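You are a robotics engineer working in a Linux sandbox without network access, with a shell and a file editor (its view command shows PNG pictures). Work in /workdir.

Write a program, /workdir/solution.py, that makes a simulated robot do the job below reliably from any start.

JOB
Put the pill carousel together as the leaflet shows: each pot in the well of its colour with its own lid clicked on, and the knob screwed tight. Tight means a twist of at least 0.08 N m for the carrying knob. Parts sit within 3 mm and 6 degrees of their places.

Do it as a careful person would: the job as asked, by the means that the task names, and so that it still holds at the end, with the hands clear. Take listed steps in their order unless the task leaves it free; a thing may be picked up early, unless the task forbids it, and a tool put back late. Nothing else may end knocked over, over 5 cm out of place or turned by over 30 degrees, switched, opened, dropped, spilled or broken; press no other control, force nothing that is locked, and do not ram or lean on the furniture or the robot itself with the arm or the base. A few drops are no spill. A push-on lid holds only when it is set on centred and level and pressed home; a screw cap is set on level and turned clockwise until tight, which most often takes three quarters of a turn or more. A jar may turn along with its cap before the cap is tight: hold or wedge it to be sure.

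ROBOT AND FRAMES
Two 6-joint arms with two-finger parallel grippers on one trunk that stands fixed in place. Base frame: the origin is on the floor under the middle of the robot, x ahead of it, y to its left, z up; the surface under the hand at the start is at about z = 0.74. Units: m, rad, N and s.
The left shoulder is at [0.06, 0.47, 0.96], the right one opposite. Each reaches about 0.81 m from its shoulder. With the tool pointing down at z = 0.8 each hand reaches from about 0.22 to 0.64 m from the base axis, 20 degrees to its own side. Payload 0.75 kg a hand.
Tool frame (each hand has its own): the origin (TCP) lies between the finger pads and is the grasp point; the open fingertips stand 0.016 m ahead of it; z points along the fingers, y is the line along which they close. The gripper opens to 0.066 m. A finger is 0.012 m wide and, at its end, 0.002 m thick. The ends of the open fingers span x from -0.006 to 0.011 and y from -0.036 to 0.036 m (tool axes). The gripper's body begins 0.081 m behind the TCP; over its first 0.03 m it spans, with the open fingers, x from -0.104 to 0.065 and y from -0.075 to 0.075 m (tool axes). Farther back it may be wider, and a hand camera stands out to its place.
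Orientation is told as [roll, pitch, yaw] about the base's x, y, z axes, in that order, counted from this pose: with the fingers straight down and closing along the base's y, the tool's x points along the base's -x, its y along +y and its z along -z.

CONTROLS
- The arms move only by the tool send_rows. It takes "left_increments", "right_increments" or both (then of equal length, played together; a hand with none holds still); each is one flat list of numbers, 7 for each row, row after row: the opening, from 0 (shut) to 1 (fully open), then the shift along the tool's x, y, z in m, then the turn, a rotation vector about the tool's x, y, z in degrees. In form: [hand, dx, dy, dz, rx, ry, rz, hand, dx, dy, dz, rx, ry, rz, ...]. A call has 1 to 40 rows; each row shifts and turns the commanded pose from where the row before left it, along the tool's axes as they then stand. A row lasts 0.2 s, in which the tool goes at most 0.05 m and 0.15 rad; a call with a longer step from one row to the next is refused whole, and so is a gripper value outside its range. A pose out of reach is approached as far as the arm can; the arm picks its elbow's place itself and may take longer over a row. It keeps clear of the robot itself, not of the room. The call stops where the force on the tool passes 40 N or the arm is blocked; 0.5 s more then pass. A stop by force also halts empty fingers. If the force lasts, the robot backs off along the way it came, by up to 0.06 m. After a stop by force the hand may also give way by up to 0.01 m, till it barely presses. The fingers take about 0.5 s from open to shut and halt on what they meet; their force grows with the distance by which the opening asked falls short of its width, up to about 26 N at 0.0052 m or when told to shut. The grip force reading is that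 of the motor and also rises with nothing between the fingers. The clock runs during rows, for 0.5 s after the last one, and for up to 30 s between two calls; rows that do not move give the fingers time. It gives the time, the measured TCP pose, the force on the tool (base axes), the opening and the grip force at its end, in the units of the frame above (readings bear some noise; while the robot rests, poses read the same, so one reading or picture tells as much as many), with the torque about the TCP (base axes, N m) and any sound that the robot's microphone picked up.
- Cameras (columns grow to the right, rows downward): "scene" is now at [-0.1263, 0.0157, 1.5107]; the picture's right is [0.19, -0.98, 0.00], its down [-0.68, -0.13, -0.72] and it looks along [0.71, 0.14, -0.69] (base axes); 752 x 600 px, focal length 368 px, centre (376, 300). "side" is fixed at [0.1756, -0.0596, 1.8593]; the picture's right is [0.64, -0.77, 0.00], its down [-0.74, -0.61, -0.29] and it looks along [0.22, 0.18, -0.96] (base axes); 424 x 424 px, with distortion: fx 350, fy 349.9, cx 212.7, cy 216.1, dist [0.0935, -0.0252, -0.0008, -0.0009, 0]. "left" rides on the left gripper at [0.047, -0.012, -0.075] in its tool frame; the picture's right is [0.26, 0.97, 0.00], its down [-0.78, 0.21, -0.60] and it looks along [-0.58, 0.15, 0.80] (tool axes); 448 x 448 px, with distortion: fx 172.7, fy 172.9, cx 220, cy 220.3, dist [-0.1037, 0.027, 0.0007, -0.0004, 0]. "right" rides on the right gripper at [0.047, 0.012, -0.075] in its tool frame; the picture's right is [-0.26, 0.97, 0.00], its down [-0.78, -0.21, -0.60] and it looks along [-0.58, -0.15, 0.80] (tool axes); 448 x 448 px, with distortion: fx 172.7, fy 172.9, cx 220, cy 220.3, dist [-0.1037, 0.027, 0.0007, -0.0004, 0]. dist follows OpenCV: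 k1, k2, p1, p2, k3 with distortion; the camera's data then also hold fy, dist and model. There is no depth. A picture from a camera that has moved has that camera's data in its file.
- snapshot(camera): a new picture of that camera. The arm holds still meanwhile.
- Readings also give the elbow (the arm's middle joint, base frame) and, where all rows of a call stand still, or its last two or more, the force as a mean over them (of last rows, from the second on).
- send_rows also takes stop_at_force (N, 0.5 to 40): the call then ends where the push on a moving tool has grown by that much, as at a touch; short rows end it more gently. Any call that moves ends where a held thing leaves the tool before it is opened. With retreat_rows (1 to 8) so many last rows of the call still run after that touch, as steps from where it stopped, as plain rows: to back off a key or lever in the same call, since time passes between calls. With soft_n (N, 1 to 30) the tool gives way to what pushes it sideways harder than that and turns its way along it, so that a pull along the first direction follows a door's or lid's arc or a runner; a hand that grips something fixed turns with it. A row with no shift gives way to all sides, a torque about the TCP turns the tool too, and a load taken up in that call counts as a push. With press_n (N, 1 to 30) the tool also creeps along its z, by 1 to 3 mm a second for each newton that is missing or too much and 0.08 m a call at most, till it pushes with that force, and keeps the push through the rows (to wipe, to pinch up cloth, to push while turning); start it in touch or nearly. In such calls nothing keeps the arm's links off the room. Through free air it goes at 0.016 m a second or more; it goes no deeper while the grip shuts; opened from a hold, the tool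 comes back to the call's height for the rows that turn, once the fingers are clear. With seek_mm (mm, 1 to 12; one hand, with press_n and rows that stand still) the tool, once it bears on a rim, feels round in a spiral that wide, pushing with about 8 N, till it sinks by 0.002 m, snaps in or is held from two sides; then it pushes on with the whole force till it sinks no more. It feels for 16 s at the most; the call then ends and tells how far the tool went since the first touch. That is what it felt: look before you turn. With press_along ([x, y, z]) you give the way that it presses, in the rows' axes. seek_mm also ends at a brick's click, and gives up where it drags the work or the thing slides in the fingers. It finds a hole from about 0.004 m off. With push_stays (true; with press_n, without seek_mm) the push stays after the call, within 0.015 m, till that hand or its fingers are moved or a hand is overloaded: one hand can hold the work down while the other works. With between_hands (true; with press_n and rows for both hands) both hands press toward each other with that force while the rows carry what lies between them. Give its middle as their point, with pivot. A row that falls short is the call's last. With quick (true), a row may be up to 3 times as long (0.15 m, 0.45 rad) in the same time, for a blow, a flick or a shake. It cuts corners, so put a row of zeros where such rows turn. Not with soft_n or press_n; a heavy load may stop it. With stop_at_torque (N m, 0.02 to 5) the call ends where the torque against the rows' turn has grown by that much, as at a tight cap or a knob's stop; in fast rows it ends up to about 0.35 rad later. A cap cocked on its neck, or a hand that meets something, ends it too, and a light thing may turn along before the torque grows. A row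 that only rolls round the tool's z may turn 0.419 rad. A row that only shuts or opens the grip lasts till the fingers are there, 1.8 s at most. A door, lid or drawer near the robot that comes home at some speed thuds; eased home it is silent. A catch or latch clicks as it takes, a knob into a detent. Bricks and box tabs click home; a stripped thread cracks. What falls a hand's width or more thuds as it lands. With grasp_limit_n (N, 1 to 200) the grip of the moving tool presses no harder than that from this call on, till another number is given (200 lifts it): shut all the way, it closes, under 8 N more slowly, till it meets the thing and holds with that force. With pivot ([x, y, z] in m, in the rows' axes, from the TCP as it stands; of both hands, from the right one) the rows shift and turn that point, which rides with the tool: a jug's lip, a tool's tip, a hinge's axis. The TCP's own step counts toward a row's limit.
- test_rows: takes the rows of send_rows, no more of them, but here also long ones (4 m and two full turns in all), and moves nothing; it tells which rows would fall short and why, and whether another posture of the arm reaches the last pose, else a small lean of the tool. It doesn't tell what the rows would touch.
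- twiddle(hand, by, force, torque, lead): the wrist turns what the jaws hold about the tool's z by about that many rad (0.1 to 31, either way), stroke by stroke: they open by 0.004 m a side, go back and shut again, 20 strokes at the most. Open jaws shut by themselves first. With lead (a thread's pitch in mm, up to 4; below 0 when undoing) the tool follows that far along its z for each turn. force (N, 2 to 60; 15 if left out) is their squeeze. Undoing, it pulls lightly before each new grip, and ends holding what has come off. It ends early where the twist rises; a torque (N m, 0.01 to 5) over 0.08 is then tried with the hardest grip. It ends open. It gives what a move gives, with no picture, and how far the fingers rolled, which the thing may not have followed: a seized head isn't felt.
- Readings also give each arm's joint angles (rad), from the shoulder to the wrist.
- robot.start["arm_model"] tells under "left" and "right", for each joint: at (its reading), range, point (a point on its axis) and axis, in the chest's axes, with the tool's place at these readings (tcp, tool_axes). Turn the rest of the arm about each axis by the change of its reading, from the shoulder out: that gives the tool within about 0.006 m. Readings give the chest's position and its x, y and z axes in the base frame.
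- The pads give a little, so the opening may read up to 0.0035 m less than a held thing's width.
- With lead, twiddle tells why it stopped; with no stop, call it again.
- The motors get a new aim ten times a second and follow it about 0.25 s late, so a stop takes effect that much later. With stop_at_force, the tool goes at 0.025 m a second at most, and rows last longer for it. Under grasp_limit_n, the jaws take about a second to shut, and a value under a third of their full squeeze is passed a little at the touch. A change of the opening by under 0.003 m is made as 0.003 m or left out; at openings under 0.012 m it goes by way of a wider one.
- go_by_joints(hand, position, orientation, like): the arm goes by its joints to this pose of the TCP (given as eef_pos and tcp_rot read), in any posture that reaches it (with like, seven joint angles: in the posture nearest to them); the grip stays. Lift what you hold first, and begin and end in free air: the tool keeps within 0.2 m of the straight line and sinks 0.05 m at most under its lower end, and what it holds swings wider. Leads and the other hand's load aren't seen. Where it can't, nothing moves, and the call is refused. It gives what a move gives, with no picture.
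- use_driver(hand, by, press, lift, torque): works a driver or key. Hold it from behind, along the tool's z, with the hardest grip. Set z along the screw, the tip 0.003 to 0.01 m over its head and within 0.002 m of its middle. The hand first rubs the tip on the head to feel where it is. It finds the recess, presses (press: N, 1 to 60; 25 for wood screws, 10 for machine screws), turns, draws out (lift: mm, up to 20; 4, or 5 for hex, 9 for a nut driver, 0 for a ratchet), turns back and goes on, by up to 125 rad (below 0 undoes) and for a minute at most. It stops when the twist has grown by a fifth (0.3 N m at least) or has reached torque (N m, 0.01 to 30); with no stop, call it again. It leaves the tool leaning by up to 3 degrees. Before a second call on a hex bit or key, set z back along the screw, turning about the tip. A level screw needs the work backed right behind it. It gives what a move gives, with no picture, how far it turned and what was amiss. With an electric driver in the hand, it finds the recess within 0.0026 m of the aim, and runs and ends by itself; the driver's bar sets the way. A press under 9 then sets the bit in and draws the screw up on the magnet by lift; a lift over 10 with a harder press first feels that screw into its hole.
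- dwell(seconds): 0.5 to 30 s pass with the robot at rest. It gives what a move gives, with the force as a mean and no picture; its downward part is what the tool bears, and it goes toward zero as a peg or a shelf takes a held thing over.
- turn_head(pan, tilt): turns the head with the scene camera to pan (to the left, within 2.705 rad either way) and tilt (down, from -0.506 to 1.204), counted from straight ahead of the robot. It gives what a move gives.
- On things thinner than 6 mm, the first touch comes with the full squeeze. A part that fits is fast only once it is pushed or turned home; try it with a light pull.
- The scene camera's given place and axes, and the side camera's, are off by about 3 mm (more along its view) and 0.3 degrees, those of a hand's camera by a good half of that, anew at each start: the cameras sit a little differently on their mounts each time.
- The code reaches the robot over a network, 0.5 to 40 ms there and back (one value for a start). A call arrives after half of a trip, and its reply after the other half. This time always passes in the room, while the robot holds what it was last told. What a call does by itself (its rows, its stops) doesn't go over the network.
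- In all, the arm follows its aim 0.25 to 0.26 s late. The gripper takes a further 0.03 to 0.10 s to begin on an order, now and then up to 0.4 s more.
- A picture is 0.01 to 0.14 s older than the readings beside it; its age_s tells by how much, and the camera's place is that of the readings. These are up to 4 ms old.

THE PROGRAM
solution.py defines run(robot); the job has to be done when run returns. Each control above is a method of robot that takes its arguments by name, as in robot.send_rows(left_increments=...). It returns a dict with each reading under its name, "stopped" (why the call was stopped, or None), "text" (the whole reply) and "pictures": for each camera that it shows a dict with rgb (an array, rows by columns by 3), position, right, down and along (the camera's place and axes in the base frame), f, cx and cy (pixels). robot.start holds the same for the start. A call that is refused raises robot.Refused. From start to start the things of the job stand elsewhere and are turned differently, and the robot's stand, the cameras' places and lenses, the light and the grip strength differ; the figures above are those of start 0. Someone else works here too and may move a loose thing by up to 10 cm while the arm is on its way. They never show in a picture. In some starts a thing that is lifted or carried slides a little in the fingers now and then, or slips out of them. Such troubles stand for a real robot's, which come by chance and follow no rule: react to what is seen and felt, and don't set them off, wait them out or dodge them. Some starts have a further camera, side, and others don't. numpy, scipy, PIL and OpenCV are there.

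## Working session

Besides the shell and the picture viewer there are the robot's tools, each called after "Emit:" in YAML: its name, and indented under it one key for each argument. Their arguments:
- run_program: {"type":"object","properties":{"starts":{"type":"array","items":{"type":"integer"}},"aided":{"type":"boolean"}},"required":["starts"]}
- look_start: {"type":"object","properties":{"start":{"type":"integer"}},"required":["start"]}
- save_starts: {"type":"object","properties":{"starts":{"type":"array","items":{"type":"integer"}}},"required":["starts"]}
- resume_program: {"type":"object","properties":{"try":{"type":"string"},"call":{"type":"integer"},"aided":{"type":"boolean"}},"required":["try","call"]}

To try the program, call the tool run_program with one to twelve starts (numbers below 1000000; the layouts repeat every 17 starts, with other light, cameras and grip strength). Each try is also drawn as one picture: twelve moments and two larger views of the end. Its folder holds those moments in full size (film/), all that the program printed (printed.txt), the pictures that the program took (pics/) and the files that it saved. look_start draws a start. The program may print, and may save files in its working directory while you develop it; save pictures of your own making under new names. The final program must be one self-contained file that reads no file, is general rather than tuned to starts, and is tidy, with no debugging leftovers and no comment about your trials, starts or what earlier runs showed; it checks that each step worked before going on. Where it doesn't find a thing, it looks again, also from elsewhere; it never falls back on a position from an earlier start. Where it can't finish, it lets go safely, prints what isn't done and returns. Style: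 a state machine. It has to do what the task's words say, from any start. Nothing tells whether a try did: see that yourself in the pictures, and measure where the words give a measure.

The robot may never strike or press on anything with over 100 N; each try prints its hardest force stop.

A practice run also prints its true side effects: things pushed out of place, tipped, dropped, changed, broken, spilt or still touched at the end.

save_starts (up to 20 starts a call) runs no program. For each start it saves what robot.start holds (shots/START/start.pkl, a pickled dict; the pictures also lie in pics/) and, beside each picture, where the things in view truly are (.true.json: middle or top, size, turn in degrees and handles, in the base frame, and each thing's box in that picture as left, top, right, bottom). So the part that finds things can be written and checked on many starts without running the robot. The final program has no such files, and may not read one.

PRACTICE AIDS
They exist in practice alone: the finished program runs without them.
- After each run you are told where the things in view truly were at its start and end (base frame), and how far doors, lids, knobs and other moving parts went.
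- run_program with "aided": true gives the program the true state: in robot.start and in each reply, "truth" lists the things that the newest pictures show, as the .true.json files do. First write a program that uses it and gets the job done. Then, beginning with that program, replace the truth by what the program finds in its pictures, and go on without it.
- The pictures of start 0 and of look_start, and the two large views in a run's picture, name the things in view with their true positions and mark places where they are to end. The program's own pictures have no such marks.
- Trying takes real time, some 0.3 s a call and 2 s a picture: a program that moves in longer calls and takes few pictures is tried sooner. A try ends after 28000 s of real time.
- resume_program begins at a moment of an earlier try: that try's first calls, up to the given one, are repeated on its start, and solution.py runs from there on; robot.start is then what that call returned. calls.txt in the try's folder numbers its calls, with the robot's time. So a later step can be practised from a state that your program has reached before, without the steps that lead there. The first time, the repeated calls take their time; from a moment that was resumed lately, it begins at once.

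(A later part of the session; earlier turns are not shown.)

```bash
cd /workdir && for s in 51 58 89; do echo "== $s"; grep -E "first stroke|tight|rolled|knob q" runs/023_start$s/dev.txt | cut -c1-190; done
```

```text
== 51
[828.4] locate knob q 0.91 [ 1.28  0.99 -0.43 -0.48 -0.16  0.  ] z 0.7396
[833.0] in hand knob q 0.98 [0.38 0.03 0.25] slid q 0.98 [ 0.4   0.    0.23 -0.    0.    0.07] 
[837.1] in hand knob q 1.00 [ 0. -0.  0.] slid q 1.00 [ 0.15  0.28  0.56 -0.   -0.    0.27] 
[843.4] locate knob q 0.92 [-0.   -0.26 -0.7  -0.02 -0.24  0.  ] z 0.7393
[848.0] in hand knob q 0.93 [0.45 0.12 0.7 ] slid q 0.95 [ 0.47  0.05  0.63 -0.   -0.   -0.14] 
[853.4] in hand knob q 0.93 [-0.  0. -0.] slid q 0.95 [ 0.42 -0.15 -0.91 -0.   -0.   -0.04] 
[861.5] rolled 2.74 0.04 0.0339 free 30.8 [-0.2  1.7  0.3] T[0.418, 0.104, 0.806]/0/-107.0
[861.5] first stroke [-1.3   1.91  0.53]
[866.3] knob q 0.76 [ -1.49   3.26 126.07] T[0.418, 0.104, 0.778]/0/-171.0
[874.4] rolled 2.74 -0.02 0.0347 free 28.0 [ 0.4 -1.2  4.5] T[0.418, 0.104, 0.805]/0/-107.0
[879.4] knob q 0.67 [ -0.22  -0.16 125.15] T[0.418, 0.104, 0.778]/0/-171.0
[889.4] rolled 2.20 -0.05 0.0339 free 23.4 [-4.7  4.8 -0.6] T[0.418, 0.105, 0.806]/0/-106.0
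[890.5] rolled 2.24 0.04 0.0339 free 18.4 [ 2.4 -2.6  5.7] T[0.418, 0.105, 0.805]/0/-106.0
[891.9] rolled 2.74 0.06 0.0339 free 18.4 [-1.5  0.9  0.7] T[0.418, 0.105, 0.806]/0/-106.0
[896.7] knob q 0.77 [  0.02   0.76 123.88] T[0.418, 0.105, 0.778]/0/-171.0
[907.1] rolled 1.27 0.00 0.0347 free 17.0 [-5.5  4.5  0.6] T[0.417, 0.105, 0.806]/0/-106.0
[908.2] rolled 1.30 0.06 0.0347 free 13.0 [ 1.2 -3.1  6.9] T[0.417, 0.105, 0.805]/0/-106.0
[910.8] rolled 2.74 0.06 0.0347 free 12.9 [ 2.8 -4.2  5.4] T[0.417, 0.105, 0.805]/0/-106.0
[915.6] knob q 0.71 [ -0.49   0.38 123.24] T[0.417, 0.105, 0.778]/0/-171.0
[925.3] rolled 2.74 0.04 0.0339 free 13.8 [-2.2  2.2  0.1] T[0.417, 0.106, 0.805]/0/-106.0
[930.1] knob q 0.79 [  0.06  -0.07 121.96] T[0.417, 0.106, 0.778]/0/-171.0
[940.0] rolled 2.74 0.03 0.0347 free 7.3 [ 2.5 -2.4  0. ] T[0.417, 0.106, 0.806]/0/-106.0
[944.8] knob q 0.79 [ -0.44   0.96 120.9 ] T[0.417, 0.106, 0.778]/0/-171.0
[949.1] rolled -0.76 0.00 0.0339 free 2.0 [ 0.  -1.7  1.6] T[0.417, 0.106, 0.805]/0/-106.0
[951.4] rolled -0.17 0.08 0.0339 free 0.0 [ 2.8 -4.   2.1] T[0.417, 0.106, 0.805]/0/-106.0
[953.7] rolled 0.42 0.03 0.0339 free -0.6 [ 2.3 -3.6  2.1] T[0.417, 0.106, 0.805]/0/-106.0
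[956.1] rolled 1.01 0.00 0.0339 free -1.2 [-1.9  0.3  0.7] T[0.417, 0.106, 0.805]/0/-106.0
[958.5] rolled 1.60 0.01 0.0339 free -1.8 [-1.7  0.8  0.9] T[0.417, 0.106, 0.805]/0/-106.0
[960.8] rolled 2.18 0.03 0.0339 free -2.3 [-2.   0.9  0.9] T[0.417, 0.106, 0.805]/0/-106.0
[962.9] rolled 2.74 0.03 0.0339 free -2.9 [ 2.2 -2.9  0.6] T[0.417, 0.106, 0.805]/0/-106.0
[967.9] knob q 0.80 [ -0.28  -0.1  119.3 ] T[0.417, 0.106, 0.778]/0/-171.0
[972.5] rolled -2.16 0.05 0.0347 free -6.0 [ 8.6 -7.7  5. ] T[0.417, 0.106, 0.805]/0/-106.0
[974.8] rolled -1.57 0.04 0.0347 free -6.6 [ 8.2 -7.9  4.4] T[0.417, 0.106, 0.805]/0/-106.0
[977.1] rolled -0.99 0.11 0.0347 free -7.2 [ 1.7 -3.1  0.4] T[0.415, 0.106, 0.806]/0/-107.0
[980.4] rolled -0.53 -0.04 0.0339 free -7.8 [-3.3  3.1 -0.3] T[0.415, 0.106, 0.806]/0/-107.0
[981.5] tight 0.28698886729359807 [  0.     0.   118.86]
[982.3] === tightened knob
[984.9] seated knob q 0.77 [ -0.37   0.56   1.06  -3.68 -36.27   0.03]  T[0.415, 0.107, 0.778]/0/-172.0
== 58
[635.5] locate knob q 0.87 [ 2.56 -1.33 -2.29  0.1  -0.13  0.  ] z 0.7377
[640.1] in hand knob q 1.00 [0.2  0.31 1.23] slid q 1.00 [ 0.14  0.33  1.3  -0.   -0.    0.07] 
[645.4] in hand knob q 0.95 [-0.  0. -0.] slid q 0.95 [ 0.02 -0.01 -0.08 -0.   -0.   -0.04] 
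[655.3] rolled 2.75 0.02 0.0347 free 31.4 [ 1.  -0.1  0.9] T[0.44, 0.035, 0.805]/0/-179.0
[655.3] first stroke [-0.73 -0.41  0.2 ]
[660.1] knob q 0.84 [  0.16   0.19 126.57] T[0.44, 0.035, 0.778]/0/-174.0
[670.2] rolled 2.74 -0.00 0.0341 free 30.5 [ 5.5 -4.5  0. ] T[0.44, 0.035, 0.806]/0/-179.0
[675.0] knob q 0.90 [ -0.16  -0.39 125.41] T[0.44, 0.035, 0.778]/0/-174.0
[686.2] rolled 1.92 -0.01 0.0349 free 24.7 [ 7.8 -8.3  1.8] T[0.44, 0.035, 0.805]/0/-179.0
[687.3] rolled 1.95 0.01 0.0349 free 20.0 [ 12.2 -15.2   7.1] T[0.44, 0.035, 0.805]/0/-179.0
[688.8] rolled 2.75 0.04 0.0349 free 20.0 [-0.3  0.6  0.6] T[0.44, 0.035, 0.806]/0/-179.0
[693.8] knob q 0.87 [  0.03   0.6  124.45] T[0.44, 0.036, 0.778]/0/-174.0
[700.0] rolled -0.68 0.01 0.0341 free 19.9 [ 6.3 -7.3  1. ] T[0.439, 0.037, 0.805]/0/-179.0
[701.2] rolled -0.65 0.04 0.0341 free 17.8 [ 6.6 -8.3  3.1] T[0.439, 0.037, 0.805]/0/-179.0
[705.3] rolled 2.74 0.07 0.0339 free 17.8 [ 6.1 -6.8 -0.1] T[0.439, 0.037, 0.806]/0/-179.0
[710.1] knob q 0.78 [ -1.61   1.53 123.45] T[0.439, 0.037, 0.778]/0/-174.0
[720.0] rolled 2.74 0.03 0.035 free 14.8 [-8.5 10.8 -0.7] T[0.438, 0.039, 0.806]/0/-179.0
[724.9] knob q 0.86 [ -0.64   2.27 122.1 ] T[0.438, 0.039, 0.778]/0/-173.0
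[741.9] rolled 2.75 0.02 0.0339 free 8.0 [-2.7  2.5  0.1] T[0.436, 0.04, 0.806]/0/-179.0
[746.9] knob q 0.81 [ -1.62   1.42 121.08] T[0.436, 0.041, 0.778]/0/-174.0
[753.9] rolled -0.78 -0.03 0.035 free 2.9 [ 7.5 -9.7  2.4] T[0.437, 0.042, 0.805]/0/-179.0
[755.0] rolled -0.75 0.01 0.035 free 1.0 [-1.5  0.4  2. ] T[0.437, 0.042, 0.805]/0/-179.0
[756.8] rolled 0.18 0.03 0.035 free 0.9 [ 3.5 -3.1  0.5] T[0.437, 0.042, 0.805]/0/-179.0
[759.1] rolled 0.76 0.05 0.035 free 0.0 [-4.7  5.6  0.2] T[0.437, 0.042, 0.806]/0/-179.0
[761.4] rolled 1.36 -0.01 0.035 free -0.6 [ 6.  -6.9  3.3] T[0.437, 0.042, 0.805]/0/-179.0
[763.8] rolled 1.95 0.00 0.035 free -1.2 [ 4.8 -4.5  0.4] T[0.437, 0.042, 0.805]/0/-179.0
[766.1] rolled 2.54 0.03 0.035 free -1.8 [ 4.4 -5.2  1.2] T[0.437, 0.042, 0.805]/0/-179.0
[767.4] rolled 2.74 0.00 0.035 free -2.4 [-4.8  6.3  0.4] T[0.437, 0.042, 0.806]/0/-179.0
[772.2] knob q 0.83 [  0.15   1.61 119.31] T[0.436, 0.042, 0.778]/0/-173.0
[776.7] rolled -2.16 0.02 0.0339 free -6.0 [-1.4  2.3  0.5] T[0.437, 0.042, 0.806]/0/-179.0
[779.0] rolled -1.56 0.03 0.0339 free -6.6 [-9.3 12.7 -0.8] T[0.437, 0.042, 0.806]/0/-179.0
[781.6] rolled -0.98 0.14 0.0339 free -7.2 [ 0.5 -1.4 -1.2] T[0.437, 0.042, 0.806]/0/-179.0
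[782.7] rolled -0.94 0.17 0.0339 free -7.8 [ 11.9 -13.8   8.3] T[0.437, 0.042, 0.805]/0/-179.0
[783.8] rolled -0.90 0.16 0.0339 free -7.8 [-9.2 10.4 -0.2] T[0.436, 0.042, 0.805]/0/-179.0
[784.9] rolled -0.86 0.17 0.0339 free -7.8 [ 10.8 -14.1   7.3] T[0.436, 0.042, 0.805]/0/-179.0
[786.0] rolled -0.83 0.21 0.0339 free -7.9 [-9.1 11.7  0.5] T[0.436, 0.042, 0.805]/0/-179.0
[787.1] rolled -0.78 0.18 0.0339 free -7.9 [  8.4 -10.2   5.8] T[0.436, 0.042, 0.805]/0/-179.0
[788.3] rolled -0.74 0.17 0.0339 free -8.0 [-5.8  7.  -0.5] T[0.436, 0.042, 0.806]/0/-179.0
[789.4] tight 0.3419808847110662 [  0.     0.   118.91]
[790.1] === tightened knob
[792.6] seated knob q 0.97 [  0.75   0.73   0.56  -1.83 -10.93  -0.  ]  T[0.436, 0.042, 0.778]/0/-173.0
== 89
[650.8] locate knob q 0.94 [ 1.54 -0.37  1.95 -0.28 -0.45 -0.  ] z 0.7419
[655.4] in hand knob q 1.00 [ 1.58 -0.09 -0.16] slid q 0.98 [ 1.54 -0.1  -0.16 -0.   -0.   -0.03] 
[660.5] in hand knob q 1.00 [-0. -0. -0.] slid q 0.95 [ 0.37 -0.5  -1.07 -0.   -0.   -0.18] 
[669.9] rolled 1.54 0.02 0.0346 free 35.9 [-10.7  12.5  -7.5] T[0.435, 0.041, 0.806]/0/-97.0
[671.1] rolled 1.57 0.00 0.0346 free 34.4 [ 5.5 -6.   4.7] T[0.435, 0.041, 0.805]/0/-97.0
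[673.0] rolled 2.74 -0.02 0.0346 free 34.4 [ 11.9 -14.1   3.7] T[0.435, 0.041, 0.805]/0/-97.0
[673.0] first stroke [-1.45  0.68 -0.17]
[677.8] knob q 0.62 [ -0.42   1.75 126.04] T[0.435, 0.041, 0.778]/0/-175.0
[684.8] rolled -1.07 -0.04 0.0342 free 27.8 [ 4.7 -6.5  0.5] T[0.435, 0.041, 0.805]/0/-97.0
[685.9] rolled -1.04 0.05 0.0342 free 26.2 [-2.2  2.3  6.7] T[0.435, 0.041, 0.805]/0/-97.0
[691.7] rolled 2.74 0.04 0.0342 free 26.1 [ 6.9 -8.4  8.7] T[0.435, 0.041, 0.805]/0/-97.0
[696.7] knob q 0.66 [  0.04  -0.78 124.4 ] T[0.435, 0.041, 0.778]/0/-175.0
[711.0] rolled 2.74 0.03 0.0346 free 19.6 [ 5.1 -5.3  8.9] T[0.435, 0.041, 0.805]/0/-97.0
[715.6] knob q 0.74 [ -0.08  -0.37 124.11] T[0.435, 0.041, 0.778]/0/-175.0
[726.1] rolled 2.74 0.03 0.0339 free 18.1 [-6.8  7.1  2. ] T[0.435, 0.041, 0.805]/0/-97.0
[731.1] knob q 0.73 [  0.37   0.38 123.12] T[0.435, 0.041, 0.778]/0/-175.0
[737.0] rolled -1.10 0.02 0.0349 free 13.1 [-10.3  11.2  -3.2] T[0.435, 0.041, 0.806]/0/-97.0
[738.1] rolled -1.06 0.03 0.0349 free 11.5 [  8.8 -11.7  11.8] T[0.435, 0.041, 0.805]/0/-97.0
[743.0] rolled 2.74 0.04 0.0349 free 11.5 [-6.7  8.5  1.8] T[0.435, 0.041, 0.805]/0/-97.0
[747.9] knob q 0.70 [ -0.11   0.02 122.12] T[0.435, 0.041, 0.778]/0/-175.0
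[759.2] rolled 2.08 0.02 0.0339 free 8.1 [ 7.8 -9.6  2.9] T[0.435, 0.041, 0.805]/0/-97.0
[760.3] rolled 2.12 0.05 0.0339 free 3.3 [ 7.9 -9.9 11. ] T[0.435, 0.041, 0.805]/0/-97.0
[761.8] rolled 2.74 0.05 0.0339 free 3.3 [ 5.3 -6.2  9.8] T[0.435, 0.041, 0.805]/0/-97.0
[766.6] knob q 0.57 [ -0.48   0.52 120.19] T[0.435, 0.041, 0.778]/0/-175.0
[770.7] rolled -2.16 0.05 0.0349 free -1.6 [ 3.4 -2.7 10.1] T[0.435, 0.041, 0.805]/0/-97.0
[773.1] rolled -1.57 0.04 0.0349 free -2.1 [ 7.  -8.7 10.9] T[0.435, 0.041, 0.805]/0/-97.0
[775.4] rolled -0.98 0.04 0.0349 free -2.7 [ 5.9 -5.8 10.7] T[0.435, 0.041, 0.805]/0/-97.0
[777.7] rolled -0.38 0.04 0.0349 free -3.3 [-4.6  5.5  3.3] T[0.435, 0.041, 0.805]/0/-97.0
[780.1] rolled 0.21 0.04 0.0349 free -3.9 [-0.8  1.8  4.7] T[0.435, 0.041, 0.805]/0/-97.0
[782.4] rolled 0.80 0.06 0.0349 free -4.5 [ 2.3 -4.3  5.6] T[0.435, 0.041, 0.805]/0/-97.0
[784.8] rolled 1.39 0.04 0.0349 free -5.1 [ 6.8 -9.   9. ] T[0.435, 0.041, 0.805]/0/-97.0
[787.1] rolled 1.99 0.02 0.0349 free -5.7 [ 6.8 -7.8  7.8] T[0.435, 0.041, 0.805]/0/-97.0
[789.5] rolled 2.58 0.07 0.0349 free -6.3 [ 4.4 -6.2  8.2] T[0.435, 0.041, 0.805]/0/-97.0
[790.8] rolled 2.74 0.05 0.0349 free -6.9 [ 8.9 -9.7 10.6] T[0.435, 0.041, 0.805]/0/-97.0
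[795.7] knob q 0.62 [  0.9    0.31 119.03] T[0.435, 0.041, 0.778]/0/-175.0
[801.1] rolled -2.18 0.00 0.0339 free -7.4 [-10.9  13.3  -1.5] T[0.435, 0.041, 0.806]/0/-97.0
[802.3] rolled -2.15 0.02 0.0339 free -8.0 [ 8.  -9.3 11.5] T[0.435, 0.041, 0.805]/0/-97.0
[805.0] rolled -1.56 0.03 0.0339 free -8.0 [-7.2  8.4  1.8] T[0.435, 0.041, 0.805]/0/-97.0
[807.3] rolled -0.97 0.11 0.0339 free -8.6 [-7.4 10.1  1. ] T[0.435, 0.041, 0.805]/0/-97.0
[810.1] rolled -0.60 0.06 0.0342 free -9.2 [ 1.7 -2.6  0.1] T[0.435, 0.041, 0.806]/0/-97.0
[811.3] rolled -0.59 0.15 0.0342 free -9.6 [-8.2  9.6  4.8] T[0.435, 0.041, 0.805]/0/-97.0
[812.4] tight 0.27412733185829885 [  0.    0.  118.6]
[813.1] === tightened knob
[815.8] seated knob q 0.86 [  0.52   0.4    1.33  21.73 -36.23   0.01]  T[0.435, 0.041, 0.778]/0/-175.0
```

```bash
cd /workdir; for s in 56 63 91 76 67; do echo "== $s"; grep -E "first stroke|tight|rolled|knob q" runs/023_start$s/dev.txt | tail -14 | cut -c1-150; done
```

```text
== 56
[891.6] rolled 2.73 0.08 0.0348 free 9.3 [-3.3  2.2  0.1] T[0.407, 0.122, 0.806]/0/-109.0
[896.4] knob q 0.84 [  0.04  -0.05 121.23] T[0.407, 0.122, 0.778]/0/-169.0
[904.0] rolled 0.91 0.04 0.0338 free 3.7 [-4.7  4.3  1.3] T[0.407, 0.122, 0.806]/0/-109.0
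[906.3] rolled 1.49 0.04 0.0338 free 0.0 [-3.6  3.6  0.6] T[0.407, 0.122, 0.805]/0/-109.0
[908.6] rolled 2.08 0.05 0.0338 free -0.6 [-3.1  2.2  1.4] T[0.407, 0.122, 0.805]/0/-109.0
[911.0] rolled 2.66 0.08 0.0338 free -1.2 [ 1.5 -0.4  2.7] T[0.407, 0.122, 0.805]/0/-109.0
[915.8] knob q 0.85 [  0.13  -0.3  120.8 ] T[0.407, 0.122, 0.778]/0/-169.0
[921.3] rolled -1.75 0.00 0.0348 free 1.5 [-1.9  2.4  0.2] T[0.407, 0.122, 0.806]/0/-109.0
[922.4] rolled -1.71 0.01 0.0348 free 0.5 [ 0.1 -1.4  4.7] T[0.407, 0.122, 0.805]/0/-109.0
[924.8] rolled -1.12 0.06 0.0348 free 0.4 [-3.6  4.   1.8] T[0.407, 0.122, 0.805]/0/-109.0
[928.3] rolled -0.63 -0.01 0.0346 free -0.1 [-2.4  1.2 -1.6] T[0.407, 0.122, 0.805]/0/-109.0
[929.4] tight 0.26217588272682346 [  0.     0.   120.37]
[930.1] === tightened knob
[932.8] seated knob q 0.99 [ -0.28   0.58   1.33 -10.22 -24.23  -0.  ]  T[0.407, 0.122, 0.778]/0/-169.0
== 63
[847.0] rolled 1.98 0.03 0.0339 free -10.3 [-1.6 -2.4  1. ] T[0.357, 0.004, 0.806]/0/-162.0
[849.3] rolled 2.57 0.02 0.0339 free -10.9 [-1.3 -1.1 -0.4] T[0.357, 0.004, 0.806]/0/-162.0
[850.6] rolled 2.74 0.05 0.0339 free -11.5 [-4.9 -8.5  0.1] T[0.357, 0.004, 0.806]/0/-162.0
[855.4] knob q 0.83 [ -0.68  -1.31 119.73] T[0.357, 0.005, 0.778]/0/-166.0
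[864.7] rolled -2.15 0.08 0.0347 free -3.9 [-3.8 -6.1  0.2] T[0.358, 0.004, 0.806]/0/-162.0
[867.0] rolled -1.55 0.06 0.0347 free -4.5 [-4.  -5.2  0.6] T[0.358, 0.004, 0.806]/0/-162.0
[869.3] rolled -0.98 0.14 0.0347 free -5.1 [-3.5 -5.  -0.1] T[0.358, 0.004, 0.806]/0/-162.0
[870.4] rolled -0.93 0.19 0.0347 free -5.6 [ 7.3 11.9  6.7] T[0.358, 0.004, 0.805]/0/-162.0
[871.5] rolled -0.90 0.18 0.0347 free -5.7 [-0.1 -1.6  2.2] T[0.358, 0.004, 0.805]/0/-162.0
[872.6] rolled -0.86 0.16 0.0347 free -5.7 [ -6.9 -10.6  -0.2] T[0.358, 0.004, 0.805]/0/-162.0
[873.7] rolled -0.82 0.21 0.0347 free -5.8 [ -6.6 -11.4  -0.4] T[0.358, 0.004, 0.805]/0/-162.0
[874.8] tight 0.279851210863786 [  0.     0.   119.35]
[875.5] === tightened knob
[878.0] seated knob q 0.92 [-0.95 -0.48 -0.36 11.9  15.69 -0.  ]  T[0.358, 0.004, 0.778]/0/-167.0
== 91
[904.3] knob q 0.72 [  0.12   0.16 121.5 ] T[0.468, 0.102, 0.778]/0/-173.0
[912.0] rolled 2.28 0.05 0.0338 free 5.1 [-2.1  1.9  2.4] T[0.468, 0.103, 0.805]/0/86.0
[914.0] rolled 2.74 0.07 0.0338 free 0.0 [-1.8  1.1  2.2] T[0.468, 0.103, 0.805]/0/86.0
[918.9] knob q 0.75 [ -0.8    1.66 120.09] T[0.468, 0.103, 0.778]/0/-172.0
[925.4] rolled -2.17 0.07 0.0349 free -2.0 [ 4.5 -2.1 -0.6] T[0.468, 0.103, 0.806]/0/86.0
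[927.7] rolled -1.58 0.08 0.0349 free -2.6 [ 2.5 -1.4  0.2] T[0.468, 0.104, 0.806]/0/87.0
[930.0] rolled -1.01 0.16 0.0349 free -3.2 [ 4.8 -3.8 -0.5] T[0.467, 0.105, 0.806]/0/87.0
[931.2] rolled -0.97 0.22 0.0349 free -3.8 [ 4.2 -4.1  2.8] T[0.467, 0.105, 0.806]/0/87.0
[932.3] rolled -0.93 0.18 0.0349 free -3.8 [ 5.3 -5.   4. ] T[0.467, 0.105, 0.805]/0/87.0
[933.5] rolled -0.89 0.22 0.0349 free -3.9 [ 5.1 -5.1  4.3] T[0.467, 0.105, 0.805]/0/87.0
[934.6] rolled -0.85 0.17 0.0349 free -3.9 [-1.4  2.4  0.8] T[0.466, 0.105, 0.806]/0/86.0
[935.8] tight 0.28043699529482663 [  0.     0.   119.71]
[936.5] === tightened knob
[939.2] seated knob q 0.94 [  0.    -0.58   1.42  31.37 -23.45   0.  ]  T[0.467, 0.106, 0.778]/0/-172.0
== 76
[852.3] rolled 2.74 0.05 0.0346 free 21.6 [ 7.3 -8.3  2.8] T[0.435, 0.074, 0.805]/0/-78.0
[857.2] knob q 0.77 [  0.23   0.42 124.06] T[0.435, 0.074, 0.778]/0/-172.0
[867.0] rolled 2.74 -0.01 0.0349 free 17.9 [-4.3  4.3 -1.1] T[0.435, 0.074, 0.806]/0/-78.0
[871.8] knob q 0.82 [  0.15   0.33 122.95] T[0.435, 0.074, 0.778]/0/-172.0
[880.4] rolled 2.74 0.04 0.0342 free 12.3 [-1.3  1.7  0.1] T[0.434, 0.075, 0.806]/0/-78.0
[885.2] knob q 0.80 [ -0.76   0.32 122.26] T[0.434, 0.075, 0.778]/0/-172.0
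[892.9] rolled 2.73 0.02 0.0349 free 8.8 [-3.6  4.  -0.1] T[0.434, 0.075, 0.806]/0/-78.0
[897.8] knob q 0.82 [  0.03   0.52 121.01] T[0.434, 0.075, 0.778]/0/-172.0
[904.0] rolled -1.81 0.02 0.0338 free 2.6 [-5.4  5.8  0. ] T[0.434, 0.075, 0.806]/0/-78.0
[905.1] rolled -1.77 0.03 0.0338 free 1.6 [-8.4  8.5  1.1] T[0.434, 0.075, 0.805]/0/-78.0
[907.6] rolled -0.26 0.54 0.0346 free 1.6 [ 2.  -2.3  3.3] T[0.436, 0.076, 0.805]/0/-92.0
[908.8] tight 0.4746536797758749 [  0.     0.   120.51]
[909.5] === tightened knob
[912.1] seated knob q 0.97 [ -0.25   0.62   1.05   9.47 -23.74   0.  ]  T[0.436, 0.076, 0.778]/0/175.0
== 67
[910.3] rolled 0.81 0.02 0.0347 free -3.0 [-0.7  1.1  1.3] T[0.395, 0.034, 0.805]/0/-89.0
[912.7] rolled 1.40 0.04 0.0347 free -3.6 [-1.5  1.7  0.1] T[0.395, 0.034, 0.805]/0/-89.0
[915.0] rolled 2.00 0.04 0.0347 free -4.2 [-1.6  3.   0.2] T[0.395, 0.034, 0.805]/0/-89.0
[917.4] rolled 2.59 0.06 0.0347 free -4.8 [-1.7  1.3  0. ] T[0.395, 0.034, 0.805]/0/-89.0
[918.5] rolled 2.74 0.04 0.0347 free -5.4 [-1.8  2.2  1.1] T[0.395, 0.034, 0.805]/0/-89.0
[923.4] knob q 0.73 [  0.15   0.1  119.8 ] T[0.395, 0.034, 0.778]/0/-169.0
[927.3] rolled -2.49 0.00 0.0339 free -3.5 [  8.2 -10.5   4.1] T[0.395, 0.034, 0.805]/0/-89.0
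[928.4] rolled -2.46 0.02 0.0339 free -3.8 [ 3.1 -4.5  3.9] T[0.395, 0.035, 0.805]/0/-89.0
[930.8] rolled -1.86 0.03 0.0339 free -3.8 [ 0.5 -1.6 -0.1] T[0.395, 0.035, 0.806]/0/-89.0
[933.1] rolled -1.26 0.05 0.0339 free -4.4 [-0.6  0.1 -0.5] T[0.394, 0.035, 0.805]/0/-90.0
[937.2] rolled -0.76 -0.01 0.0339 free -5.0 [ 8.2 -9.5  3.4] T[0.393, 0.035, 0.805]/0/-91.0
[938.4] tight 0.3214220125054888 [  0.    0.  119.4]
[939.1] === tightened knob
[942.2] seated knob q 0.86 [  0.05   0.36   1.22  13.96 -32.     0.01]  T[0.393, 0.036, 0.778]/0/-170.0
```

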